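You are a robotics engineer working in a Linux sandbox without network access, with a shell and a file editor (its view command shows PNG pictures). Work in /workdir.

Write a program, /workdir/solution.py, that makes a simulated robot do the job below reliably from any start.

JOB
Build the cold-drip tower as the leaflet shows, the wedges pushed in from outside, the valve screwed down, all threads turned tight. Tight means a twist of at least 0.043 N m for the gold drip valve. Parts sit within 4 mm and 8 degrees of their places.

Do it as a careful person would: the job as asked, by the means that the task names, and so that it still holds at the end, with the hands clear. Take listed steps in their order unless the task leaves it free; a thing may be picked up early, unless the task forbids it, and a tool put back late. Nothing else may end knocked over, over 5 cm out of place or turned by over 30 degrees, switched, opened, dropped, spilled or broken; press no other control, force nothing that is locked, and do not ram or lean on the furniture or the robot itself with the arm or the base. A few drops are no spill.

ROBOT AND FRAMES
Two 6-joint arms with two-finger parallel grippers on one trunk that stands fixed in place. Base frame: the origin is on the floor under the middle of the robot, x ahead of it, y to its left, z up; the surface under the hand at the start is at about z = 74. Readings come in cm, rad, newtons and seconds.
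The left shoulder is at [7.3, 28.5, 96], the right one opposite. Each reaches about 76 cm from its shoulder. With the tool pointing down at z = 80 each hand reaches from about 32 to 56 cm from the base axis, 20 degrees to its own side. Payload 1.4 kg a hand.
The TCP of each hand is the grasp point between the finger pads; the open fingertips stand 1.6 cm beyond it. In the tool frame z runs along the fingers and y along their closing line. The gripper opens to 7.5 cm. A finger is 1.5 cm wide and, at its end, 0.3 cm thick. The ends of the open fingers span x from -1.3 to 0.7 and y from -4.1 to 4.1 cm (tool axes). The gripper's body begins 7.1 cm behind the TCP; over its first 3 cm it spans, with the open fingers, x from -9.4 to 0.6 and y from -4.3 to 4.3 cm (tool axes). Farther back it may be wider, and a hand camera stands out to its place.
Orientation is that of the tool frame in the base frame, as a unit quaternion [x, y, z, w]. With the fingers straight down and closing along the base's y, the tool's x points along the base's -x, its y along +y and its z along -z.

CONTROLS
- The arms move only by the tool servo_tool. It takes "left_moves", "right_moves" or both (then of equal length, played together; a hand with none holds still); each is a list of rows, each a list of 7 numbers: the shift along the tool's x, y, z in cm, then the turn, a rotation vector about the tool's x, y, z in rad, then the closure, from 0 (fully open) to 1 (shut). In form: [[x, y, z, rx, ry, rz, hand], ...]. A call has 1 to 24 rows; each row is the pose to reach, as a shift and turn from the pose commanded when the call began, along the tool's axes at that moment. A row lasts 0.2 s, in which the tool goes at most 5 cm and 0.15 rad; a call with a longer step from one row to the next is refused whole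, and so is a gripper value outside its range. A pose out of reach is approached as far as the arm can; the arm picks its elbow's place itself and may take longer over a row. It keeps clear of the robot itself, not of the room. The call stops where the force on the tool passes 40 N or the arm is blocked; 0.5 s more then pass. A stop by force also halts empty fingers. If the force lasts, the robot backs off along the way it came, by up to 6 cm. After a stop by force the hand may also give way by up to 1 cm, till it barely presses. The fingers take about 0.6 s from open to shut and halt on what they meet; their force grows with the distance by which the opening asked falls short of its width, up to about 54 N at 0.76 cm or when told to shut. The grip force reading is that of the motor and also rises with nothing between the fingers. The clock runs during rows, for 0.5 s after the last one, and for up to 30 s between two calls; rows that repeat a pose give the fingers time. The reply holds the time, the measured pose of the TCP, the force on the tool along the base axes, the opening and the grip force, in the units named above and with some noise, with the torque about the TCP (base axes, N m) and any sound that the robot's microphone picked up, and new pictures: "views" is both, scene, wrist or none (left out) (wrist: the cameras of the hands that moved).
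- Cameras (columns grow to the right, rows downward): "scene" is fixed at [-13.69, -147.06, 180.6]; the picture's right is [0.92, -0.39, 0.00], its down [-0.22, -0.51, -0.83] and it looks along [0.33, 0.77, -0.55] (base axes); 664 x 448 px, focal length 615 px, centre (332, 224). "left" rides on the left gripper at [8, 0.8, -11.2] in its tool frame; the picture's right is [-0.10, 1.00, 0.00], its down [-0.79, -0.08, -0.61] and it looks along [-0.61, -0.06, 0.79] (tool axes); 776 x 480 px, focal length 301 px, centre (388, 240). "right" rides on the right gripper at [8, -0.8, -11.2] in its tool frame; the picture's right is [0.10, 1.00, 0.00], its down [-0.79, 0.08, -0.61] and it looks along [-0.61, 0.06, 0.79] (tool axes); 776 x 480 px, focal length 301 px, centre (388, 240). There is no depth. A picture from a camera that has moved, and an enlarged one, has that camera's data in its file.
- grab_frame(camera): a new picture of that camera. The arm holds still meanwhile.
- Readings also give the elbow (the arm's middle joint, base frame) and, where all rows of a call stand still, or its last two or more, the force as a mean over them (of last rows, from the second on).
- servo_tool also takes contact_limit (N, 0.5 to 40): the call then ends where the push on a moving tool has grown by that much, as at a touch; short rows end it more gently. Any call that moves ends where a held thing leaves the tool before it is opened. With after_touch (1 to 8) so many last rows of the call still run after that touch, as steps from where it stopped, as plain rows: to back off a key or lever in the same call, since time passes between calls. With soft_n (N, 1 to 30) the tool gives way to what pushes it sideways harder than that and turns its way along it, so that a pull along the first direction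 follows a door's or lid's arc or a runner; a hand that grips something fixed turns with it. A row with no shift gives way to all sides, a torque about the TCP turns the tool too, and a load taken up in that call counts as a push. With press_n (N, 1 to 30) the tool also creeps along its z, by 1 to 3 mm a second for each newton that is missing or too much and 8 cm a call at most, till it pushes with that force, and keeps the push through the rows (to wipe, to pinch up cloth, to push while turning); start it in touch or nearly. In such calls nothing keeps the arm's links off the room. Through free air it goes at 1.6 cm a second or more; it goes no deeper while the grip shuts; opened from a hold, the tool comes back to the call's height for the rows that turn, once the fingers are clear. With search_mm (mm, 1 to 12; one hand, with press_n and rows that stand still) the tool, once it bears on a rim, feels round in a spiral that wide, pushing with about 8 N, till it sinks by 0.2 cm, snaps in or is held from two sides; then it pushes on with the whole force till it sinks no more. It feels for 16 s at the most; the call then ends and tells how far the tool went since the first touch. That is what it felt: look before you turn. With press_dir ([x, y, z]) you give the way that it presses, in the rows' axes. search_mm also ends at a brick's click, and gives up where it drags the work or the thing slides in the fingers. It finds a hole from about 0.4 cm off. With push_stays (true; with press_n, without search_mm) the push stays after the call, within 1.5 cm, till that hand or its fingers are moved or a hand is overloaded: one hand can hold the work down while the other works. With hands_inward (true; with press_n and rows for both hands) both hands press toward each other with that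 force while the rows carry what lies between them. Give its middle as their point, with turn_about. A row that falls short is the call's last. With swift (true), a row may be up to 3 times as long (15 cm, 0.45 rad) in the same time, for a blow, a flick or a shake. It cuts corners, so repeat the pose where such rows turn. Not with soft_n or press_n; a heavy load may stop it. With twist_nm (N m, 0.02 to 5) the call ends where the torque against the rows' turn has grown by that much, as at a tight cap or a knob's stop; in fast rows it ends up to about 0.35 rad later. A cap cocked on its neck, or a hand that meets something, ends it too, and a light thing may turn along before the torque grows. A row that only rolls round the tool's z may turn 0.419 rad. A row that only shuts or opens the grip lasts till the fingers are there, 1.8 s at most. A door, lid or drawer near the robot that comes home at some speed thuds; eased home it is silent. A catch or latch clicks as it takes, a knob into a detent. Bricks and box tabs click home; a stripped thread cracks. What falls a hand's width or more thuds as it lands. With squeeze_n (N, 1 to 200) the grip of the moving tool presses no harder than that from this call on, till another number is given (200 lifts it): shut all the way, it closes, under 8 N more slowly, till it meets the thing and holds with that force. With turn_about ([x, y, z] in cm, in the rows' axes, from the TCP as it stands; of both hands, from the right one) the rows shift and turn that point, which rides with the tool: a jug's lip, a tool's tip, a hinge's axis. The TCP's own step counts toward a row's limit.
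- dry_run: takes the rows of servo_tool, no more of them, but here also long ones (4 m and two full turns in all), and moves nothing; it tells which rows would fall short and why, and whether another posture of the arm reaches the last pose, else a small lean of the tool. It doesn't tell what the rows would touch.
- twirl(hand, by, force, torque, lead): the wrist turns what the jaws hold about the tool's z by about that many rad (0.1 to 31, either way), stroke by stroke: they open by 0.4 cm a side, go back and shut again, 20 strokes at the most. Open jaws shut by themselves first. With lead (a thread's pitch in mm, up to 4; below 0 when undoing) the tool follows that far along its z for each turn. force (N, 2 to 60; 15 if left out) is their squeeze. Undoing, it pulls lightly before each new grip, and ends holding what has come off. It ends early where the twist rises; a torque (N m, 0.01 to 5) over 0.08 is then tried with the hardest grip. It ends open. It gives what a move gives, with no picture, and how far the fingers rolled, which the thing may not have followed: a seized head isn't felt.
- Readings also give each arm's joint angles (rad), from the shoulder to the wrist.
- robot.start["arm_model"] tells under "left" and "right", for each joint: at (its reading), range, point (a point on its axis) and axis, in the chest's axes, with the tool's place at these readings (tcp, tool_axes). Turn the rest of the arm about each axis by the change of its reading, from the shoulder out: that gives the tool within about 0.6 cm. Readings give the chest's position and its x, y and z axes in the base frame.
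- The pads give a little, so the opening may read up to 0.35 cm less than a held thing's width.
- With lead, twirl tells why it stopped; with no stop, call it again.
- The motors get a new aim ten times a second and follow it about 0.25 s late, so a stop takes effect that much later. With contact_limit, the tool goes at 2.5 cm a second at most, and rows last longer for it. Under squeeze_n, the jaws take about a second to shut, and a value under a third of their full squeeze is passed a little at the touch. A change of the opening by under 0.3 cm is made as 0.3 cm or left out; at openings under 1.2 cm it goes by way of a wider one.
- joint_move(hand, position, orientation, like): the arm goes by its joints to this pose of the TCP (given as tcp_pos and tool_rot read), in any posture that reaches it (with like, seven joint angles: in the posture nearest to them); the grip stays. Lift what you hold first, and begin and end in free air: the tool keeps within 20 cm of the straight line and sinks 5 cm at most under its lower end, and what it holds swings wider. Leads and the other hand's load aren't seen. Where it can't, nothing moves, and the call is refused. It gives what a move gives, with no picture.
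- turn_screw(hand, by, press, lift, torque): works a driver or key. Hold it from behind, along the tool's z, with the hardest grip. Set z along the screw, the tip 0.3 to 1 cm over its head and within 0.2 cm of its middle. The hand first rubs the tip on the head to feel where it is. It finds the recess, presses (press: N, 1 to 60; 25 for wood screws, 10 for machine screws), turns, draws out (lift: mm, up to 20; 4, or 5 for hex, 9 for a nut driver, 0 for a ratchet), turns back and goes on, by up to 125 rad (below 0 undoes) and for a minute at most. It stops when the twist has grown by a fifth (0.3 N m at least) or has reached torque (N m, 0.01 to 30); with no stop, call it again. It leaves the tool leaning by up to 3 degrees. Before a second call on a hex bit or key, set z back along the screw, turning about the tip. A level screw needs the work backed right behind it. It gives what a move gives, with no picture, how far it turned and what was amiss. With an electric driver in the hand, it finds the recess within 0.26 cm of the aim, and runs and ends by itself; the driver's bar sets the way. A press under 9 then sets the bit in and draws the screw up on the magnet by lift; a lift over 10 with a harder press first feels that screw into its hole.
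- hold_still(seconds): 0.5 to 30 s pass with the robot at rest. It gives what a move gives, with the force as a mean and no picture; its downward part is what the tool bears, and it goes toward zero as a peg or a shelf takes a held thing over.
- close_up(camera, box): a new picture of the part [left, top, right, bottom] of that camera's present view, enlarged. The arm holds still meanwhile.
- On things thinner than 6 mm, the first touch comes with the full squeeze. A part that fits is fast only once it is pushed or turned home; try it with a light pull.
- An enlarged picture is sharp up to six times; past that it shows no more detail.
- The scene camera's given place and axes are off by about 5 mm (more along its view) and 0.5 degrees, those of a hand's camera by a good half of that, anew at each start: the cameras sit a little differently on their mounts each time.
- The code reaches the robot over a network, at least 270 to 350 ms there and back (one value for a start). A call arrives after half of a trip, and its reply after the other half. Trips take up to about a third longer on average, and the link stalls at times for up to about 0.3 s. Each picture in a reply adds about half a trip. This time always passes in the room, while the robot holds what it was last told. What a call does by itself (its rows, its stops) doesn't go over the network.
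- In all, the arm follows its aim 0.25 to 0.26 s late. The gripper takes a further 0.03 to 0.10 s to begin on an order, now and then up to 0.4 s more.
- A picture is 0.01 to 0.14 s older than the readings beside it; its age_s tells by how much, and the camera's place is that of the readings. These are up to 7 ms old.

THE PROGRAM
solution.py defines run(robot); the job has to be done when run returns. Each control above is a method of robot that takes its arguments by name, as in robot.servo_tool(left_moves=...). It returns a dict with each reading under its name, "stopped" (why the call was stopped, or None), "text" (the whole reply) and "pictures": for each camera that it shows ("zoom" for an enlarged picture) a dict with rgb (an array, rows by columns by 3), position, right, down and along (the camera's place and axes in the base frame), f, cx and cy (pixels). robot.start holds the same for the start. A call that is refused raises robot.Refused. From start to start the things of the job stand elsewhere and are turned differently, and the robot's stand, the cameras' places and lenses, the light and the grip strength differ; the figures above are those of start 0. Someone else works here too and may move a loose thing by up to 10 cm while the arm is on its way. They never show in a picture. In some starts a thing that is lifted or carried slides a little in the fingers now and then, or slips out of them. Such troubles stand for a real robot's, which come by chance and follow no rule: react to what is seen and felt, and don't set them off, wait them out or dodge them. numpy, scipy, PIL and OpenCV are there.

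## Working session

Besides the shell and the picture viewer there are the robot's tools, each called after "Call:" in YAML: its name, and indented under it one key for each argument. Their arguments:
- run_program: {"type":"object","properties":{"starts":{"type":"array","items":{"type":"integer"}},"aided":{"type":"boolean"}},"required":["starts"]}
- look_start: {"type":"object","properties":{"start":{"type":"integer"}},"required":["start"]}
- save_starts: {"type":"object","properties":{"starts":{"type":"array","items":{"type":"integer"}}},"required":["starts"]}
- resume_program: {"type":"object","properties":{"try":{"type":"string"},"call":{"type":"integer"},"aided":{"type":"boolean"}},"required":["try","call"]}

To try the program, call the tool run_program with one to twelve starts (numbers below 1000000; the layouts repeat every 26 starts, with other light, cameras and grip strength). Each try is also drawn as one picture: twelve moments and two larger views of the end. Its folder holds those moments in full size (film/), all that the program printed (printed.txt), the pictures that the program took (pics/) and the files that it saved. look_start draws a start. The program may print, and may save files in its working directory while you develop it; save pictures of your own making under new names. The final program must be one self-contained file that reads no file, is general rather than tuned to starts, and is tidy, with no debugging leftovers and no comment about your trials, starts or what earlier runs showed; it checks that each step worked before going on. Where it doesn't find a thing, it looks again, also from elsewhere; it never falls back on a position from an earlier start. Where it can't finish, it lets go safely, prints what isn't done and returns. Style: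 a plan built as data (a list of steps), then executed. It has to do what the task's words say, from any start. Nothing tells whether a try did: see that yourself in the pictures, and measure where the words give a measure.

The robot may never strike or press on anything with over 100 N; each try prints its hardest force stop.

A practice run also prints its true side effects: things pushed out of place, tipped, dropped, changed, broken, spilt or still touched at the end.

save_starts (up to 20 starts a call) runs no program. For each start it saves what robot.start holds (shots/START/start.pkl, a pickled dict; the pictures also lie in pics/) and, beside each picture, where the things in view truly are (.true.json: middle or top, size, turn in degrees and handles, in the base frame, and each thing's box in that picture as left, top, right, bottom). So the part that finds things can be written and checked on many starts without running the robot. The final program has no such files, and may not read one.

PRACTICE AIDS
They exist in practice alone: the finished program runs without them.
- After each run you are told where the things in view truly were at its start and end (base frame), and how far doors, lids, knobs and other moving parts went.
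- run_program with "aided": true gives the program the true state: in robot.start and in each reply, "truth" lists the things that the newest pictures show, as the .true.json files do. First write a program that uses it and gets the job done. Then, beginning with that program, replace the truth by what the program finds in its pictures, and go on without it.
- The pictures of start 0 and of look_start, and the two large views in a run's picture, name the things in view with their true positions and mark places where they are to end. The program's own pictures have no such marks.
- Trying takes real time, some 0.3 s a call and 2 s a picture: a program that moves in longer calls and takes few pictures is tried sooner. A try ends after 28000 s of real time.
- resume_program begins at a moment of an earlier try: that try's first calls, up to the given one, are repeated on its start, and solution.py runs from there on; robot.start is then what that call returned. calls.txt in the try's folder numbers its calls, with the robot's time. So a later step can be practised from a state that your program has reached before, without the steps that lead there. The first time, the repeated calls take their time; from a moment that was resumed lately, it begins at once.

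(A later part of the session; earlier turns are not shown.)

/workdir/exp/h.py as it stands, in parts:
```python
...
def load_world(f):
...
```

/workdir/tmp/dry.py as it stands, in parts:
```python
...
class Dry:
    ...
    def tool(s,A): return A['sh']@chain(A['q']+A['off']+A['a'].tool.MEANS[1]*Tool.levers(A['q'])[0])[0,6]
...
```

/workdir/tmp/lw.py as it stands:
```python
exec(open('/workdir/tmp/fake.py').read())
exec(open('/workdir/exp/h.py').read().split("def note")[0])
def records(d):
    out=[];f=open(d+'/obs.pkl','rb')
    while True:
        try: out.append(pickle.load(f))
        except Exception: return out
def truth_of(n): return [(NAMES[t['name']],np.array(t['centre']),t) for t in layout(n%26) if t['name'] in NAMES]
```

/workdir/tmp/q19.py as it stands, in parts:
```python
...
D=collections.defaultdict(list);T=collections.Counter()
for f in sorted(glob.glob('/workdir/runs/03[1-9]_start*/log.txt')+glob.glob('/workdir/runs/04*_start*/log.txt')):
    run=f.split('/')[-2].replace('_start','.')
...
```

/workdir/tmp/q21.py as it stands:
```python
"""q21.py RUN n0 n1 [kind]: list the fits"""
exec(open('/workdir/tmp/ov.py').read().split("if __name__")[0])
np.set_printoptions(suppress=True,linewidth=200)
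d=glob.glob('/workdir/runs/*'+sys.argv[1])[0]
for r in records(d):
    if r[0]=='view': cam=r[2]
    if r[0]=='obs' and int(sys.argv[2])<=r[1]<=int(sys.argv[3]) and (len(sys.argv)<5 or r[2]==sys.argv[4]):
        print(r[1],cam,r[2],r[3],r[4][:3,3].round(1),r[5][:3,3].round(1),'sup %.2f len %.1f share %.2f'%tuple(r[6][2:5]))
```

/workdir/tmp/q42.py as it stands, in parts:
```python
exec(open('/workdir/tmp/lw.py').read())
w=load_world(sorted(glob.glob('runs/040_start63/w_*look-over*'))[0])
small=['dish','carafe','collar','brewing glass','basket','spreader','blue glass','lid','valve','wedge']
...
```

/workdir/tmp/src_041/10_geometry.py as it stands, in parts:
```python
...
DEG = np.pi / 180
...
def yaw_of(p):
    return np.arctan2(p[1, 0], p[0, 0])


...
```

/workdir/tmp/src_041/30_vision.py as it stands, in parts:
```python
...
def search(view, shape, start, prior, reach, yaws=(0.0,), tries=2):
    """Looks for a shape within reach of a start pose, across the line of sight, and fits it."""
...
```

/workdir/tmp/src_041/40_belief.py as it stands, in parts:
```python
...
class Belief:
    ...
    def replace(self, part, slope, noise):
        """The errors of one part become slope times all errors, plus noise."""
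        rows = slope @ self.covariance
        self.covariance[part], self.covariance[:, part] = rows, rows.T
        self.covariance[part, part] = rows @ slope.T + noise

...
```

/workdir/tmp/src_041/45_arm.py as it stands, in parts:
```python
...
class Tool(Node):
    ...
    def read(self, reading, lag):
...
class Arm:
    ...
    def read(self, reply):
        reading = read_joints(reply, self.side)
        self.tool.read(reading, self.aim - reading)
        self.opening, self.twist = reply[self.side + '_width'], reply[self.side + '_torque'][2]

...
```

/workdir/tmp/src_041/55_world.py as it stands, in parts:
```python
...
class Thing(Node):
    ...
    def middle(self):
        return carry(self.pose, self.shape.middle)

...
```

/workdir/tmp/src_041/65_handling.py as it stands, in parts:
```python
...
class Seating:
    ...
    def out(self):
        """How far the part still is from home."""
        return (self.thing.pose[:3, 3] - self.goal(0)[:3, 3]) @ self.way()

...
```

```bash
cd /workdir && python3 tmp/ov.py 041_start22 322 330 331 334; awk '$1>=555 && $1<=760' runs/041_start23/log.txt | cut -c1-170 | head -50
```

```text
 555  800.7   steer l tool z23.46 [ 0.5  3.4 -1.2] [ 1 11  0] x0.7 F [-8.5, -0.3, -3.4] w 2.73 5! l:rac44! l:upr28! l:upr19! l:rac- l:rac33! l:upr14! l:upr77 l:upr68
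 557  804.4   steer l tool z21.35 [ 0.9 -0.  -1.8] [-3  7 -2] x0.7 F [-8.5, -1.1, -2.0] w 2.73  l:upr69
 559  808.0   steer l tool z19.46 [ 2.4 -1.2 -0. ] [  0  -1 -12] x1.5 F [-9.2, -0.3, -2.0] w 2.73  l:upr76
 561  810.9   steer l tool z19.52 [ 1.   0.3 -0.6] [ 6 10 -3] x0.6 F [-7.6, 0.0, -0.3] w 2.73  l:upr75
 565  819.2   held [21.94  0.08 23.74  1.45 19.92  2.45] w 1.18
 565  819.2 PLACE first upright
 576  841.2 TROUBLE the valve has been moved
 586  851.0   searched right [ 12. -43. 107.] missing ['short shelf', 'rack', 'upright', 'valve', 'wedge'] unsure [('wedge', [47.0, 3.0]), ('wedge', [28.0, -11.0]), ('wed
 623  851.0   searched scene [ -3. -81. 145.] missing ['short shelf', 'rack', 'upright', 'valve', 'wedge'] unsure [('wedge', [47.0, 3.0]), ('wedge', [28.0, -11.0]), ('wed
 661  903.4   searched scene [ -3. -81. 145.] missing ['short shelf', 'rack', 'upright', 'valve', 'wedge'] unsure [('wedge', [47.0, 3.0]), ('wedge', [28.0, -11.0]), ('wed
 677  934.5   searched right [ 23. -46. 106.] missing ['short shelf', 'rack', 'upright', 'valve', 'wedge'] unsure [('wedge', [47.0, 3.0]), ('wedge', [28.0, -11.0]), ('wed
 684  950.1   searched right [ 24. -30. 100.] missing ['short shelf', 'rack', 'upright', 'valve', 'wedge'] unsure [('wedge', [47.0, 3.0]), ('wedge', [28.0, -11.0]), ('wed
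 704  961.3   searched right [ 29. -21. 103.] missing ['short shelf', 'rack', 'upright', 'valve', 'wedge'] unsure [('wedge', [47.0, 3.0]), ('wedge', [28.0, -11.0]), ('wed
 727  982.1   searched right [ 18. -40. 108.] missing ['short shelf', 'rack', 'upright', 'valve', 'wedge'] unsure [('wedge', [47.0, 3.0]), ('wedge', [28.0, -11.0]), ('wed
 737 1007.8   searched left [ 33.  51. 107.] missing ['short shelf', 'rack', 'upright', 'valve', 'wedge'] unsure [('wedge', [47.0, 3.0]), ('wedge', [28.0, -11.0]), ('wedg
 749 1018.0   searched right [ 34. -52. 107.] missing ['short shelf', 'rack', 'upright', 'valve', 'wedge'] unsure [('wedge', [47.0, 3.0]), ('wedge', [28.0, -11.0]), ('wed
```

View /workdir/tmp/v.png

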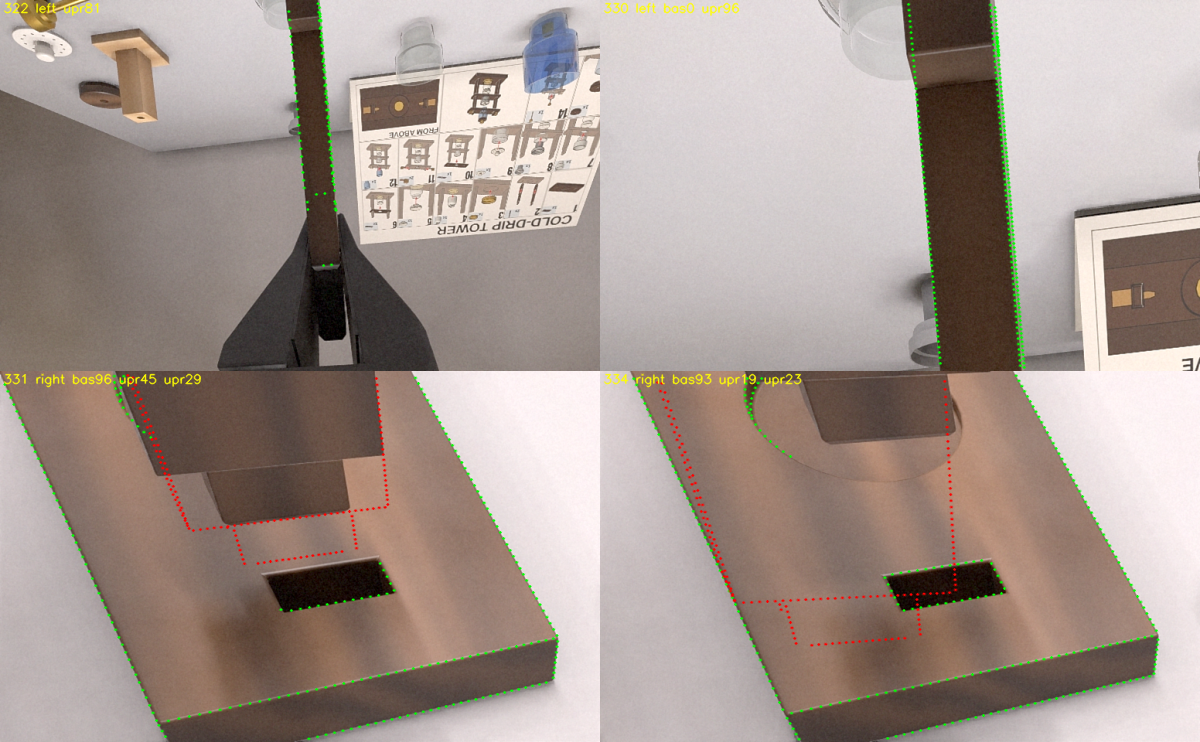

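```bash
cd /workdir && grep -vE "steer|searched" runs/041_start23/log.txt | cut -c1-150 | head -50; grep searched runs/041_start23/log.txt | cut -c1-130 | head -16
```

```text
   0    0.0 STEP look over the table
 380  473.7 SNAP look over the table cpu 173
 380  473.7 STEP draw in what is out of reach
 381  475.8 SNAP draw in what is out of reach cpu 174
 381  475.8 STEP choose the site
 382  507.2 SNAP choose the site cpu 258
 382  507.2 STEP set the base
 382  507.2 PICK basket right cost 0.22 tilt 30 [ 50.69 -16.43  76.35]
 391  525.0 TROUBLE the basket is not where it was
 454  533.9 PICK brewing glass right cost 0.22 tilt 20 [ 35.61 -19.84  76.65]
 469  619.2   held [ 0.45 -0.34  0.83  7.15  1.86 -1.1 ] w 5.47
 469  619.2 PLACE the table
 477  626.6   cams [[22.0, -48.0, 90.0]]
 483  640.3   DROP brewing glass True gate 0.3 out 0.01 [ 1.5 -0.9]  r:bre46
 486  645.3   check [ 1.9 -0.8 -0.1 -5.5 -3.7  1.1]  r:bre52
 486  645.3 PICK wedge right cost 7.05 tilt 10 [32.39 10.99 74.9 ]
 494  675.6 TROUBLE the wedge is not where it was
 497  687.3 PICK base right cost 0.53 tilt 30 [46.66 -1.21 75.01]
 502  700.7 TROUBLE the rack has been moved
 506  712.8 PICK base right cost 0.85 tilt 0 [46.67 -1.21 75.01]
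 530  758.2   held [-1.06 -0.16  1.89  2.91  0.75 -1.76] w 2.62
 530  758.2 PLACE the table
 538  765.9   cams [[38.0, -28.0, 94.0]]
 544  781.1   DROP base True gate 0.3 out 0.13 [0.5 0.5]  r:bas93
 547  786.3   check [-0.8 -0.8 -1.6 -6.2  5.3  3. ]  r:bas91
 548  788.7 SNAP set the base cpu 331
 548  788.7 STEP first upright
 548  788.7 PICK upright left cost 0.59 tilt 40 [57.53 33.61 86.28]
 565  819.2   held [21.94  0.08 23.74  1.45 19.92  2.45] w 1.18
 565  819.2 PLACE first upright
 576  841.2 TROUBLE the valve has been moved
 793 1071.1 PLACE first upright
 807 1106.7   cams [[31.0, -7.0, 103.0], [26.0, -44.0, 84.0]]
 831 1138.4   DROP upright False gate 1.6 out 1.5 [ 1.6 -1.9] l:bas- l:upr95 r:bas76 r:upr15! r:upr34!
 843 1153.9   DROP upright False gate 1.6 out 1.59 [ 1.7 -1. ] l:bas- l:upr96 r:bas73 r:upr16! r:upr19!
 873 1191.3   DROP upright False gate 1.6 out 1.72 [ 0.6 -0.7] l:bas- l:upr98 r:bas74 r:upr12! r:upr27!
 903 1229.9   DROP upright True gate 1.6 out 1.23 [ 2.7 -2. ] l:bas- l:upr96 r:bas73 r:upr22! r:upr33!
 910 1240.3   check [ 0.1  0.  -0.  -5.2 21.1 -7.8] s70 r:upr41! r:upr41! r:upr45!
 911 1243.5 SNAP first upright cpu 400
 911 1243.5 STEP second upright
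 911 1243.5 TROUBLE no hand can bring the upright to its place
 915 1254.6 TROUBLE no hand can bring the upright to its place
 919 1265.7 TROUBLE no hand can bring the upright to its place
 922 1273.7 TROUBLE no hand can bring the upright to its place
 924 1279.0 TROUBLE no hand can bring the upright to its place
 924 1279.0 TROUBLE no hand can bring the upright to its place
 924 1279.0 TROUBLE no hand can bring the upright to its place
 925 1280.8 SNAP second upright cpu 401
 925 1280.8 STEP clear the left hand
 928 1290.4 SNAP clear the left hand cpu 401
  66   21.1   searched scene [ -3. -81. 146.] missing ['base', 'long shelf', 'short shelf', 'rack', 'upright', 'stand', 'blue glas
 105   81.6   searched left [ 21.  46. 106.] missing ['base', 'long shelf', 'short shelf', 'rack', 'upright', 'stand', 'blue glass
 135  126.9   searched right [ 23. -46. 106.] missing ['base', 'long shelf', 'short shelf', 'rack', 'upright', 'dish', 'lid', 'res
 162  159.7   searched left [ 23.  30. 100.] missing ['base', 'long shelf', 'short shelf', 'rack', 'upright', 'dish', 'lid', 'rest
 169  195.2   searched right [ 24. -30. 100.] missing ['base', 'long shelf', 'short shelf', 'rack', 'upright', 'dish', 'rest', 'va
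 199  208.9   searched left [ 30.  22. 104.] missing ['base', 'long shelf', 'short shelf', 'rack', 'upright', 'dish', 'rest', 'val
 228  254.2   searched right [ 29. -21. 103.] missing ['long shelf', 'short shelf', 'rack', 'upright', 'dish', 'rest', 'valve', 'w
 256  283.6   searched left [ 18.  40. 108.] missing ['long shelf', 'short shelf', 'rack', 'upright', 'dish', 'rest', 'valve', 'we
 277  317.2   searched right [ 18. -40. 108.] missing ['long shelf', 'short shelf', 'rack', 'upright', 'dish', 'rest', 'valve', 'w
 282  343.8   searched left [ 33.  51. 107.] missing ['long shelf', 'short shelf', 'rack', 'upright', 'dish', 'rest', 'valve', 'we
 291  352.0   searched right [ 34. -52. 107.] missing ['long shelf', 'short shelf', 'rack', 'upright', 'dish', 'rest', 'valve', 'w
 313  370.3   searched left [ 31.  39. 108.] missing ['long shelf', 'short shelf', 'rack', 'upright', 'dish', 'rest', 'valve', 'we
 333  400.9   searched right [ 31. -39. 108.] missing ['long shelf', 'short shelf', 'rack', 'upright', 'rest', 'wedge'] unsure [('
 357  421.2   searched left [ 33.  18. 105.] missing ['long shelf', 'short shelf', 'rack', 'upright', 'rest', 'wedge'] unsure [('r
 379  455.1   searched right [ 34. -18. 105.] missing ['long shelf', 'short shelf', 'rack', 'upright', 'rest', 'wedge'] unsure [('
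 414  533.9   searched right [ 32. -22.  96.] missing ['long shelf', 'short shelf', 'rack', 'upright', 'rest', 'wedge', 'basket'] 
```

```bash
cd /workdir && python3 tmp/ov.py 041_start23 551 571 799 807 831 910; cat > tmp/q47.py <<'EOF'
exec(open('/workdir/tmp/lw.py').read())
w=load_world(sorted(glob.glob('/workdir/runs/%s/w_*%s*'%(sys.argv[1],sys.argv[2])))[0])
for t in w.things: print(t.kind,t.middle.round(1),round(yaw_of(t.pose)/DEG),t.certain,round(t.credit,2))
for a in w.arms: print(a.side,a.tool.errors[0].round(3))
EOF
python3 tmp/q47.py 041_start23 look-over; ls shots | tr '\n' ' '
```

```text
leaflet [ 74.5 -14.8  87. ] 3 True 0.96
stand [ 48.5 -43.4  78.1] 0 True 1.0
blue glass [ 56.4 -35.5  77.8] 0 True 0.76
spreader [ 40.9 -52.1  75. ] 0 True 0.9
collar [ 24.2 -45.6  75. ] 0 True 0.95
lid [ 46.5 -30.8  74.9] 0 True 0.83
wedge [32.3 10.4 74.9] 68 True 0.72
carafe [ 31.5 -39.6  77.2] 0 True 0.66
rack [38.   4.2 75. ] 155 False 0.77
wedge [46.5  3.7 74.9] 155 False 0.54
base [46.8 -1.  75. ] 158 True 1.0
dish [ 27.2 -23.1  74.7] 0 True 0.73
basket [ 50.7 -16.4  76.3] 0 True 0.82
valve [ 28.7 -31.9  74.8] -162 True 0.93
wedge [ 28.2 -10.5  74.9] -148 False 0.97
wedge [31.8 -9.  74.9] -157 False 0.68
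wedge [37.1  8.9 74.9] -114 False 0.7
long shelf [41.1 26.8 76. ] 99 False 0.97
rest [36.6 26.3 74.6] 8 False 0.7
short shelf [28.3 29.6 75.2] 88 False 0.91
rack [37.5 -3.6 75. ] 153 False 0.78
wedge [27.3  7.7 74.9] -115 False 0.6
brewing glass [ 35.7 -19.8  76.7] 0 True 0.64
rack [58.7 24.7 75. ] 74 False 0.86
upright [57.2 20.4 86.3] 74 False 0.9
wedge [25.6 -9.7 74.9] -157 False 0.62
left [ 0.042 -0.017 -0.004 -0.007  0.048 -0.185]
right [-0.004  0.012  0.009  0.01   0.001  0.017]
0 1 10 11 12 13 14 15 16 17 18 19 2 26 27 28 29 3 30 31 32 33 34 35 4 5 6 7 8 9 
```

View /workdir/tmp/v.png

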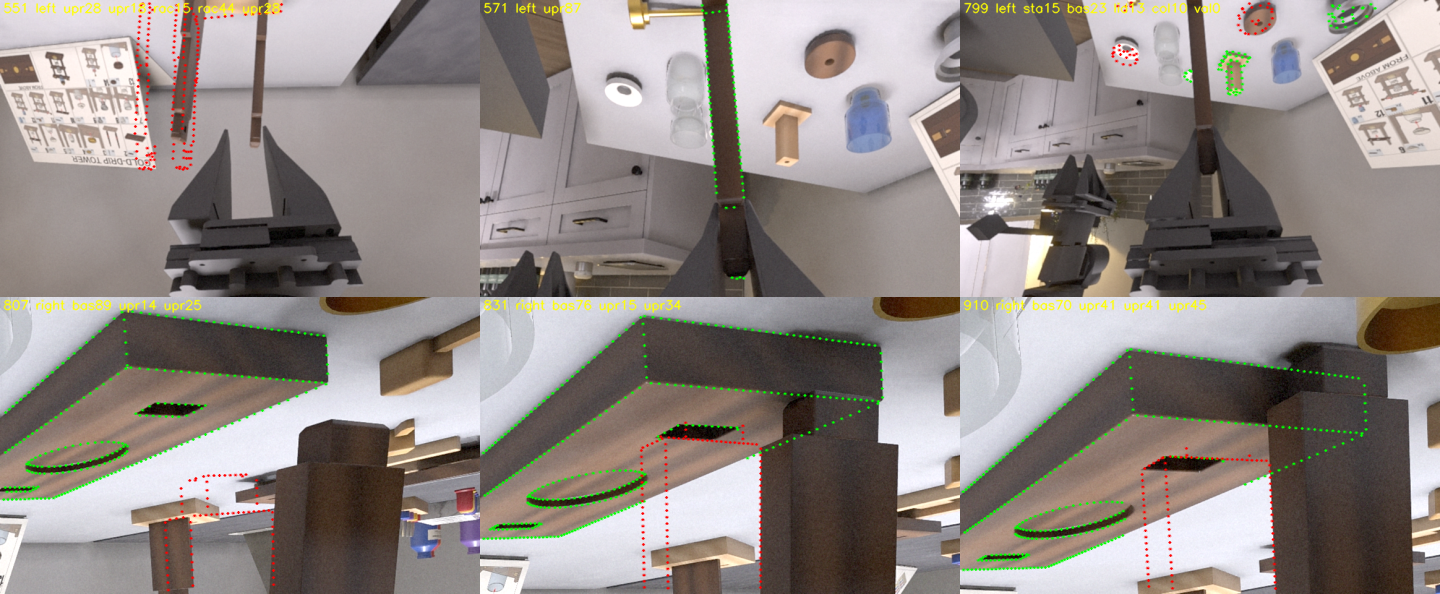

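Call:
save_starts:
  starts: [20,21,22,23,24,25]

```text
shots/20: start.pkl, pics/000_scene.true.json, pics/000_right.true.json, pics/000_left.true.json
shots/21: start.pkl, pics/000_scene.true.json, pics/000_right.true.json, pics/000_left.true.json
shots/22: start.pkl, pics/000_scene.true.json, pics/000_right.true.json, pics/000_left.true.json
shots/23: start.pkl, pics/000_scene.true.json, pics/000_right.true.json, pics/000_left.true.json
shots/24: start.pkl, pics/000_scene.true.json, pics/000_right.true.json, pics/000_left.true.json
shots/25: start.pkl, pics/000_scene.true.json, pics/000_right.true.json, pics/000_left.true.json
```

```bash
cd /workdir
cat src/60_hands.py; sed -n 1,107p src/40_belief.py | grep -n "class Tool" -A50; python3 tmp/q21.py 041_start23 66 82
```

```text
# ---------------------------------------------------------------- moving about

def space_for(arm, without=(), opening=None):
    """The room as it is now, for an arm with what it holds."""
    world = arm.world
    things = {thing: thing.pose for thing in world.things if thing is not arm.held and thing not in without}
    return Space(arm, things, opening, load_of(arm), world.other(arm))


def travel(arm, joints):
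    if np.isnan(joints).any():
        raise Trouble(f'the {arm.side} arm cannot reach there')
    try:
        way = space_for(arm).route(joints, 0.08)
    except Blocked:
        back_away(arm, least=7)
        arm.snags.append(arm.tool.outer @ chain(joints)[0, 6])
        way = space_for(arm).route(joints, 0.025)
    for via in way:
        if np.abs(via - arm.joints).max() > 0.03:
            arm.swing_to(via)


def apart(arm, joints, other, other_joints):
    """The least distance between two arms over rows of their joint angles."""
    (centres, radii), (other_centres, other_radii) = arm.balls(joints), other.balls(other_joints)
    return (cdist(np.vstack(centres), np.vstack(other_centres)) - np.tile(radii, len(centres))[:, None]
            - np.tile(other_radii, len(other_centres))).min()


def park(arm):
    travel(arm, np.array([arm.outward * 1.1, -0.3, 0.45, -0.45, 0, 0]))


def make_room(arm, postures):
    """Parks the other arm if it is near an arm's way to some postures."""
    other, postures = arm.world.other(arm), np.nan_to_num(np.reshape(postures, (-1, 6)))
    if apart(other, other.joints, arm, np.vstack([np.linspace(arm.joints, postures[0], 4)[1:], postures])) < 12:
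        park(other)


LOOKOUTS = ((32, 46, 96, 5, 6), (36, 34, 96, 20, 38), (32, 10, 96, -70, 22), (24, 40, 96, 5, -10), (44, 58, 102, 35, 30),
            (30, 30, 98, -95, 5), (44, 14, 98, -20, 22))


def lookout(arm, x, y, z, heading, tilt):
    """A high posture from which the hand's camera sees a part of the arm's side of the table."""
    return arm.solve(pose((x, y * arm.outward, z), tool_axes(heading * arm.outward * DEG, tilt * DEG)))


def search_from_lookouts(world, least=0):
    """Takes each arm's camera to its lookouts, to the least number of them or until all things are known."""
    for arm in world.arms:
        park(arm)
    if world.missing():
        world.search_with(world.scene)
    for number, spot in enumerate(LOOKOUTS):
        for arm in world.arms:
            joints = lookout(arm, *spot)
            if number < least or world.missing():
                make_room(arm, joints)
                if space_for(arm).clearance(joints)[0] > 2.5:
                    travel(arm, joints)
                    world.search_with(arm.camera)


def look_again(world, kind, attempt):
    """Looks for a lost thing: first from where the cameras are, then from the lookouts."""
    if attempt:
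        return search_from_lookouts(world)
    spot = world.last_seen.get(kind, np.zeros(3))
    for camera in sorted([arm.camera for arm in world.arms], key=lambda eye: np.linalg.norm(eye.pose[:3, 3] - spot))[:1] + [world.scene]:
        if kind in world.missing():
            world.search_with(camera)


def find_lost(world):
    """Looks for whatever has left its place, so that nothing is set down on it."""
    for kind, attempt in itertools.product(list(world.last_seen), range(2)):
        if len(world.all(kind)) < KINDS[kind].count:
            look_again(world, kind, attempt)


def assume_rest(world):
    """A rest that does not show is taken to lie square under the raised shelves."""
    raised = [thing for thing in world.things if thing.kind.endswith('shelf') and thing.pose[2, 3] > TABLE + 0.4]
    if raised:
        where = resting('rest', *np.mean([shelf.middle[:2] for shelf in raised], axis=0), yaw_of(raised[0].pose) + np.pi / 2)
        world.things.append(Thing(world.belief, 'rest', where, resting_doubt('rest', where, 2.0)))
        world.things[-1].certain = True


def survey(world):
    """Finds all things and calibrates the arms on them."""
    for arm in world.arms:
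        arm.resync()
        world.find_fingers(arm)
    world.scan(world.picture(world.scene), ['leaflet', 'rack', 'upright'])
    search_from_lookouts(world, least=2)
    if not world.all('rest'):
        assume_rest(world)
    found = [carry(thing.pose, thing.shape.hull)[:, :2] for thing in world.things if thing.certain and thing.kind != 'leaflet']
    if len(found) < 8:
        raise Trouble('too few of the parts are to be seen')
    world.area = np.percentile(np.vstack(found), (0, 100), axis=0)
68 left wedge True [ 22.6  45.5 106.1] [32.5  9.2 74. ] sup 0.63 len 9.6 share 0.00
69 left wedge False [ 22.   46.7 105.6] [32.7  8.9 74. ] sup 0.20 len 11.1 share 0.52
69 left wedge False [ 22.   46.7 105.6] [32.7  8.9 74. ] sup 0.27 len 7.2 share 0.34
```

```bash
cd /workdir && cat src/40_belief.py | sed -n 1,107p; python3 tmp/q21.py 041_start23 0 170 | cut -c1-100 | head -50; python3 tmp/ov.py 041_start23 68 69 107; python3 - <<'EOF'
import json
for t in json.load(open('/workdir/shots/23/pics/000_scene.true.json'))['things'] if isinstance(json.load(open('/workdir/shots/23/pics/000_scene.true.json')),dict) else json.load(open('/workdir/shots/23/pics/000_scene.true.json')): print(t['name'][:24],t.get('centre'),end='; ')
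EOF
```

```text
# ---------------------------------------------------------------- what is known, and how well

class Trouble(Exception):
    """Something did not go as planned."""


class Blocked(Trouble):
    """An arm has no clear way, and has not moved."""


class Awkward(Trouble):
    """A part has to be put down and taken anew."""


def doubt(shift, angle, rise=None, yaw=None, pivot=(0, 0, 0)):
    """The covariance of a pose with these deviations, for turns about a pivot that is offset from its origin."""
    rise, yaw = shift if rise is None else rise, angle if yaw is None else yaw
    lever = np.eye(6)
    lever[:3, 3:] = skew(pivot)
    return lever @ np.diag(np.array([shift, shift, rise, angle, angle, yaw]) ** 2) @ lever.T


class Belief:
    """A Kalman filter over the errors of all nodes; each node owns a slice of the covariance."""

    def __init__(self):
        self.covariance, self.nodes = np.zeros((0, 0)), []

    def add(self, node, covariance):
        part = slice(len(self.covariance), len(self.covariance) + len(covariance))
        self.covariance = np.pad(self.covariance, (0, len(covariance)))
        self.covariance[part, part] = covariance
        self.nodes.append(node)
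        return part

    def replace(self, part, slope, noise):
        """The errors of one part become slope times all errors, plus noise."""
        rows = slope @ self.covariance
        self.covariance[part], self.covariance[:, part] = rows, rows.T
        self.covariance[part, part] = rows @ slope.T + noise

    def update(self, slope, information, pull):
        """Takes in a measurement of slope times the errors; pull is its information times its surprise."""
        shared = self.covariance @ slope.T
        gain = shared @ np.linalg.inv(np.eye(len(pull)) + information @ slope @ shared)
        step = gain @ pull
        self.covariance -= gain @ information @ shared.T
        self.covariance = (self.covariance + self.covariance.T) / 2 + np.diag((0.04 * step) ** 2)
        for node in self.nodes:
            node.correct(step[node.part])


class Node:
    """A frame whose pose in its parent, or in the room, is estimated."""

    def __init__(self, belief, parent, local, covariance):
        self.belief, self.parent, self.local = belief, parent, local
        self.part = belief.add(self, covariance)

    @property
    def outer(self):
        return self.parent.pose if self.parent else np.eye(4)

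    @property
    def pose(self):
        return self.outer @ self.local

    def own_slope(self, point):
        slope = np.kron(np.eye(2), self.outer[:3, :3])
        slope[:3, 3:] = skew(self.pose[:3, 3] - point) @ slope[3:, 3:]
        return slope

    def slope(self, point):
        """How this frame is nudged, about a point in the room, by each error of the belief."""
        slope = self.parent.slope(point) if self.parent else np.zeros((6, len(self.belief.covariance)))
        slope[:, self.part] += self.own_slope(point)
        return slope

    def doubt_from(self, other, point):
        """The covariance of this frame's pose as seen from another, about a point."""
        slope = self.slope(point) - other.slope(point)
        return slope @ self.belief.covariance @ slope.T

    def correct(self, step):
        self.local = nudged(self.local, step)

    def loosen(self, covariance):
        """Adds doubt that is given in the room's axes."""
        axes = np.kron(np.eye(2), self.outer[:3, :3])
        self.belief.covariance[self.part, self.part] += axes.T @ covariance @ axes

    def attach(self, parent):
        """From now on the frame rides with another parent."""
        here = self.pose
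        slope = self.slope(here[:3, 3]) - (parent.slope(here[:3, 3]) if parent else 0)
        self.parent = parent
        self.local = inverse(self.outer) @ here
        self.belief.replace(self.part, np.kron(np.eye(2), self.outer[:3, :3]).T @ slope, 0)

    def put(self, parent, where, covariance):
        """Forgets the frame's past and sets it at a pose in the room."""
        self.parent = parent
        self.local = inverse(self.outer) @ where
        self.belief.replace(self.part, np.zeros((6, len(self.belief.covariance))), 0)
        self.loosen(covariance)
68 left wedge True [ 22.6  45.5 106.1] [32.5  9.2 74. ] sup 0.63 len 9.6 share 0.00
69 left wedge False [ 22.   46.7 105.6] [32.7  8.9 74. ] sup 0.20 len 11.1 share 0.52
69 left wedge False [ 22.   46.7 105.6] [32.7  8.9 74. ] sup 0.27 len 7.2 share 0.34
107 right stand True [ 22.9 -45.9 106. ] [ 48.9 -45.   74. ] sup 1.00 len 52.5 share 1.00
107 right rack True [ 23.2 -46.2 106.2] [38.9  5.3 74. ] sup 0.58 len 20.8 share 0.33
107 right spreader True [ 22.  -46.7 106.8] [ 41.  -52.9  74. ] sup 0.90 len 21.6 share 0.99
107 right lid True [ 22.9 -47.  106.5] [ 46.4 -31.6  74. ] sup 0.72 len 20.5 share 0.75
107 right wedge True [ 23.4 -46.7 106.2] [46.8  4.3 74. ] sup 0.56 len 12.8 share 0.00
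107 right collar None [ 23.3 -46.7 106.2] [ 24.2 -45.9  74. ] sup 0.82 len 4.4 share 0.00
108 right blue glass True [ 23.3 -46.7 106.2] [ 56.4 -35.8  74. ] sup 0.53 len 46.8 share 0.60
109 right collar True [ 23.3 -46.5 106.2] [ 24.2 -45.9  74. ] sup 1.00 len 5.0 share 0.24
110 right carafe False [ 23.4 -46.2 106.3] [ 31.3 -40.4  74. ] sup 0.26 len 37.1 share 0.99
110 right carafe True [ 23.4 -46.2 106.3] [ 31.3 -40.4  74. ] sup 0.66 len 37.4 share 1.00
111 right rack False [ 23.4 -46.2 106.2] [38.2  4.3 74. ] sup 0.40 len 22.6 share 0.47
111 right rack False [ 23.4 -46.2 106.2] [38.2  4.3 74. ] sup 0.39 len 25.6 share 0.39
112 right wedge False [ 23.4 -46.2 106.2] [46.8  3.9 74. ] sup 0.11 len 14.1 share 0.73
112 right wedge False [ 23.4 -46.2 106.2] [46.8  3.9 74. ] sup 0.17 len 16.7 share 0.81
164 right base True [ 24.  -30.1  99.7] [46.9 -0.9 74. ] sup 0.97 len 20.2 share 0.15
164 right stand True [ 24.  -30.2  99.7] [ 48.6 -43.8  74. ] sup 0.93 len 65.6 share 1.00
164 right basket True [ 24.  -30.2  99.9] [ 50.8 -16.6  74. ] sup 0.71 len 59.5 share 1.01
164 right lid True [ 24.  -30.2  99.9] [ 46.5 -31.2  74. ] sup 0.83 len 26.8 share 0.83
164 right spreader True [ 24.  -30.2  99.8] [ 41.  -52.4  74. ] sup 0.78 len 17.6 share 0.72
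walnut tower base [46.4, -2.0, 75.0]; walnut upright [56.9, 32.7, 86.3]; bamboo wedge [31.3, 8.0, 74.9]; walnut upright [55.6, 23.8, 86.3]; bamboo wedge [28.0, -11.4, 74.9]; short walnut shelf [29.0, 30.2, 75.6]; long walnut shelf [40.5, 25.4, 75.8]; gold drip dish [27.2, -23.9, 74.7]; small glass carafe [31.6, -40.2, 77.1]; white carafe collar [24.2, -46.3, 74.9]; short brewing glass [35.6, -20.6, 76.6]; steel tea basket [50.4, -17.1, 76.3]; white drip spreader [41.0, -52.8, 75.0]; tall blue water glass [56.4, -36.0, 77.7]; round walnut lid [46.5, -31.4, 74.8]; gold drip valve [28.8, -32.6, 74.8]; 
```

View /workdir/tmp/v.png

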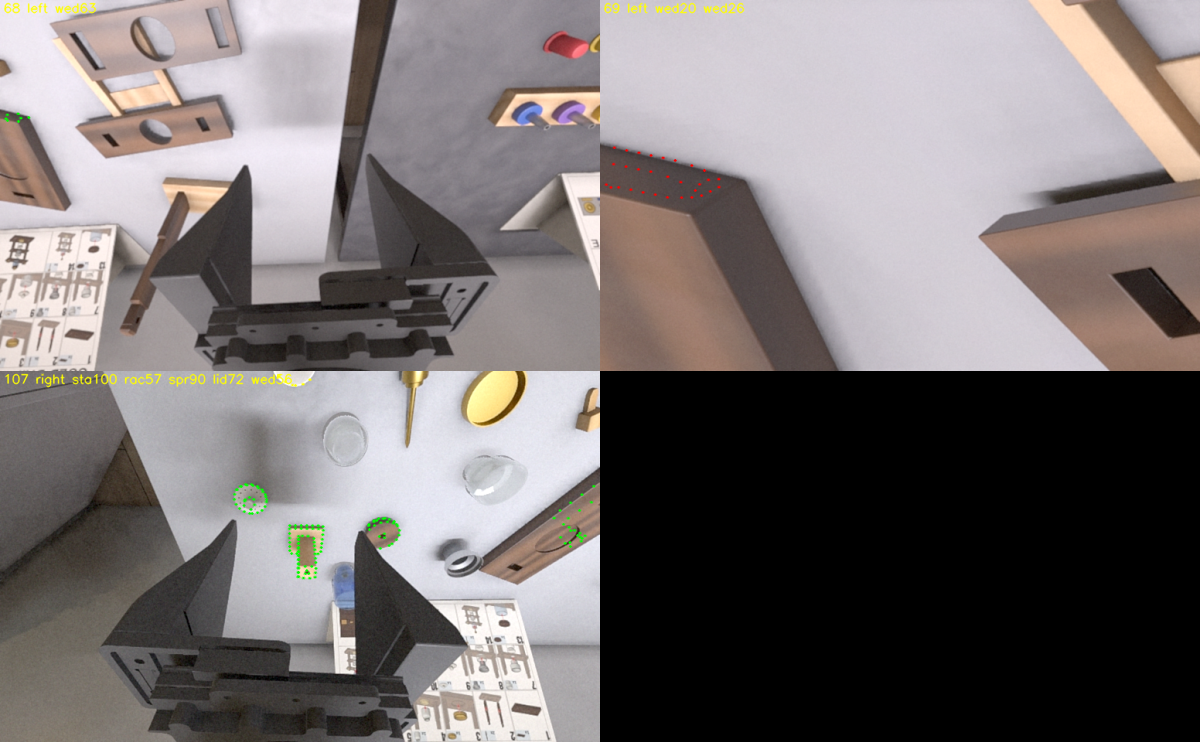

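View /workdir/shots/23/pics/000_scene.png

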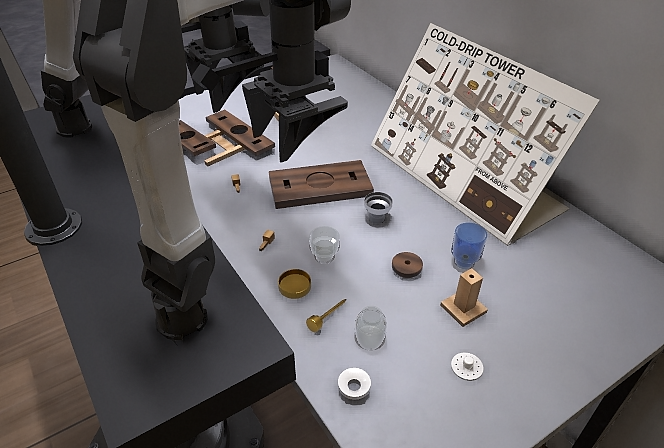

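```bash
cd /workdir && cat > tmp/q48.py <<'EOF'
"""wide-range fits accepted in the survey"""
exec(open('/workdir/tmp/lw.py').read())
for d in sorted(glob.glob('/workdir/runs/03[89]_*')+glob.glob('/workdir/runs/04*')):
    try: end=int(os.path.basename(glob.glob(d+'/w_*look-over*')[0])[2:6])
    except IndexError: continue
    f=open(d+'/obs.pkl','rb');out=[];cam={}
    while True:
        r=pickle.load(f)
        if r[1]>=end: break
        if r[0]=='view': cam[r[1]]=r[2]
        if r[0]=='obs' and r[3]:
            s=np.sqrt(np.trace(r[7][:3,:3]))
            if s>1.3: out.append('%s%d %s s%.1f %d/%.0f/%.1f'%(cam[r[1]][0],r[1],r[2][:3],s,r[6][2]*100,r[6][3],r[6][4]))
    print(d[-11:].replace('_start','.'),' | '.join(out))
EOF
python3 tmp/q48.py; grep -n "^Fit" -A2 src/30_vision.py; grep -n "share" src/30_vision.py
```

```text
038.26 l58 sho s4.6 89/98/0.8 | r71 bas s5.0 96/106/0.7
038.27 l53 sho s4.6 91/87/0.7 | r66 bas s4.8 98/114/0.8
038.28 l63 bas s5.8 96/74/0.6 | r72 bas s5.3 96/123/0.9
038.30 l60 bas s5.8 98/114/0.8 | r82 bas s5.7 96/131/0.9
038.31 l51 lon s4.6 95/105/0.9 | r63 bas s4.8 96/126/0.9
038.32 l64 bas s5.8 99/81/0.6 | r86 bas s6.6 93/117/0.8
038.33 l57 lon s4.4 98/118/1.0 | r73 bas s5.0 97/144/1.0
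038.35 l52 bas s5.2 100/47/0.4 | r73 sta s4.6 94/53/0.9
038.38 l49 bas s5.0 97/134/0.9 | r62 sta s5.1 94/65/1.0
038.39 l57 lon s5.1 95/116/1.0 | r81 sta s4.9 94/45/0.7
038.41 l59 bas s5.4 96/112/0.8 | r74 bas s5.7 97/58/0.4
/038.9 l65 bas s5.3 98/46/0.4 | r90 sta s4.6 93/51/0.9
039.29 l63 upr s5.1 80/74/0.9 | r86 sta s4.9 93/47/0.8
039.30 l61 bas s5.8 98/114/0.8 | r80 bas s5.7 98/130/0.9
039.35 l51 bas s5.2 100/48/0.4 | r73 sta s4.5 95/53/0.9
039.36 l70 res s5.1 58/77/0.6 | r84 bas s5.1 98/98/0.7
039.40 l64 bas s5.5 98/136/1.0 | r76 bas s6.0 97/131/0.9
039.41 l49 bas s5.4 97/108/0.8 | r61 bas s5.7 100/59/0.4
039.42 l67 sho s4.8 66/63/0.6 | r82 rac s4.9 68/54/0.8
039.43 l51 rac s5.5 96/25/0.4 | r80 sta s4.7 100/52/1.0
039.44 l47 lon s4.7 96/101/0.9 | r61 bas s4.8 96/144/1.0
039.45 l64 upr s5.2 100/12/0.2 | l64 rac s2.8 100/30/0.5 | r88 sta s4.7 95/53/1.0
040.29 l63 upr s5.2 73/74/0.9 | r85 sta s4.9 95/51/0.8
040.35 l52 bas s5.2 100/47/0.4 | r73 lid s4.6 67/31/1.0 | r73 bas s1.4 68/21/0.4
040.43 l60 rac s5.4 96/26/0.4 | r83 sta s4.7 99/51/1.0
040.52 l56 lon s4.7 90/118/1.0 | r73 bas s5.0 94/105/0.7
040.53 l59 res s4.8 85/107/0.9 | r71 bas s4.8 96/107/0.8
040.54 l56 bas s5.8 99/67/0.5 | r66 bas s5.3 93/123/0.9
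040.55 l52 lon s4.8 92/91/0.8 | r73 bas s4.9 98/135/0.9
040.57 l71 lon s4.7 97/105/0.9 | r88 bas s4.8 96/129/0.9
040.58 l65 bas s5.8 98/77/0.6 | r86 bas s6.6 95/113/0.8
040.60 l46 bas s5.7 91/138/1.0 | r59 bas s6.2 95/103/0.8
040.61 l54 bas s5.2 100/45/0.3 | r66 sta s4.5 92/55/0.9
040.63 l54 bas s6.0 93/130/0.9 | r68 bas s5.9 94/141/1.0
041.20 l51 bas s6.0 99/70/0.5 | r65 bas s5.4 97/86/0.7
041.21 l54 lon s4.6 94/116/1.0 | r77 sta s4.6 99/50/1.0
041.22 l55 bas s5.4 97/139/1.0 | r74 bas s5.8 93/103/0.7
041.23 l68 wed s5.1 63/10/0.0 | r107 sta s4.8 100/53/1.0 | l171 sta s2.0 67/41/1.0
041.24 l49 bas s6.0 95/77/0.5 | r69 bas s5.3 96/143/1.0
041.25 l71 bas s5.9 97/139/1.0 | r88 bas s5.8 95/130/0.9
041.35 l51 bas s5.2 100/48/0.4 | r70 sta s4.5 93/52/0.9
041.54 l56 bas s5.8 98/68/0.5 | r66 bas s5.3 94/120/0.8
041.61 l51 bas s5.2 100/45/0.3 | r63 sta s4.5 92/54/0.9
041.63 l54 bas s6.0 95/131/0.9 | r66 bas s5.9 93/140/1.0
5:Fit = namedtuple('Fit', 'pose information support length share')
6:Fit.__doc__ = """A fitted pose and how well the picture fixes it; the part of the edges in sight that was found,
7-their length, and what share they are of the thing's edges."""
8-
5:Fit = namedtuple('Fit', 'pose information support length share')
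7:their length, and what share they are of the thing's edges."""
173:    share = (len(points) >= 20) * length / view.whole_length(shape, where)
174:    return Fit(where, size_aside(information), weight @ found / weight.sum(), weight.sum() * apart, share)
```

```bash
cd /workdir && cat > tmp/q49.py <<'EOF'
"""streaks in which the observer fails to see the held part"""
import re,glob,collections
R=collections.defaultdict(list);CK=collections.defaultdict(list)
for d in sorted(glob.glob('/workdir/runs/03[589]_*')+glob.glob('/workdir/runs/04*')):
    name=None;st=mx=0
    for l in open(d+'/log.txt'):
        if 'PLACE' in l: name=l.split('PLACE ')[1].strip().replace('first ','').replace('second ','');st=mx=0
        m=re.search(r'steer ([lr]) (\w{3})',l)
        if m and m[2]!='too' and name:
            T=re.findall(r'%s:%s(\S+)'%('r' if m[1]=='l' else 'l',m[2]),l)
            st=st+1 if T and T[-1].endswith('!') else 0;mx=max(mx,st)
        if '  check' in l and name:
            R[name].append((mx,d[-11:].replace('_start','.')));CK[name].append(l.rstrip().endswith('!'));name=None
for k,v in R.items(): print(k,len(v),'check!',sum(CK[k]),sorted([x for x in v if x[0]>=2],reverse=True)[:8])
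EOF
python3 tmp/q49.py; sed -i "s/(('041_start22',318),.*):/(('041_start22',322),):/; s/^    line=.*/    e=0/; s/^    where=tool@.*/    where=shifted(o[3],2.96*Z)/" tmp/q45.py; python3 tmp/q45.py; grep -n "def unsettle" -B22 -A6 src/45_arm.py | head -60
```

```text
the table 123 check! 0 []
upright 105 check! 2 [(24, '041.23'), (8, '041.22')]
dish 51 check! 0 []
carafe 51 check! 0 [(2, '035.10')]
collar 51 check! 1 []
short shelf 46 check! 0 []
brewing glass 46 check! 0 [(3, '040.60'), (2, '041.63'), (2, '038.31')]
basket 46 check! 0 [(2, '038.28')]
spreader 46 check! 0 []
long shelf 46 check! 0 []
wedge 89 check! 1 [(12, '038.41')]
blue glass 40 check! 0 []
lid 39 check! 0 []
valve 39 check! 0 []
041_start22 322 0.0:75/78/23/0.1 0.5:79/74/23/0.1 1.0:83/61/20/1.1 1.5:82/80/20/1.4 2.0:85/71/20/2.0 2.5:78/45/20/2.5 3.0:82/63/20/3.0 3.5:72/54/21/3.5
53-        super().__init__(belief, shoulder, None, np.diag(self.DEVIATIONS.ravel() ** 2))
54-        self.errors, self.reading = self.MEANS.copy(), reading
55-        self.read(reading, np.zeros(6))
56-
57-    @staticmethod
58-    def levers(joints, point=(-3.5, 0, -9.0)):
59-        """The lever about each joint of a weight at a point of the tool (the hand's own if left out), for rows of joint angles."""
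60-        frames = chain(joints)
61-        arms = (frames[:, 6] @ (*point, 1))[:, None, :3] - frames[:, :6, :3, 3]
62-        return -cross(frames[:, range(6), :3, AXES].swapaxes(0, 1), arms)[..., 2]
63-
64-    def read(self, reading, lag):
65-        moves = np.abs(reading - self.reading)
66-        kept = np.exp([-moves / 0.03 - 0.003, np.full(6, -moves.sum() / 1.5)])
67-        fading = slice(self.part.stop - 12, self.part.stop)
68-        slope = np.eye(len(self.belief.covariance))[fading] * kept.reshape(12, 1)
69-        self.belief.replace(fading, slope, np.diag(((1 - kept ** 2) * self.DEVIATIONS[3:] ** 2).ravel()))
70-        self.errors[3:] *= kept
71-        self.reading, self.side = reading, np.tanh(lag / 0.004)
72-        self.causes = np.array([np.ones(6), self.levers(reading)[0], -self.side, np.ones(6), np.ones(6)])
73-        self.correct(np.zeros(30))
74-
75:    def unsettle(self, angle):
76-        """Allows for more drift in the joints than usual."""
77-        drift = slice(self.part.stop - 6, self.part.stop)
78-        self.belief.covariance[drift, drift] += angle ** 2 * np.eye(6)
79-
80-    def correct(self, step):
81-        self.errors += step.reshape(5, 6)
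```

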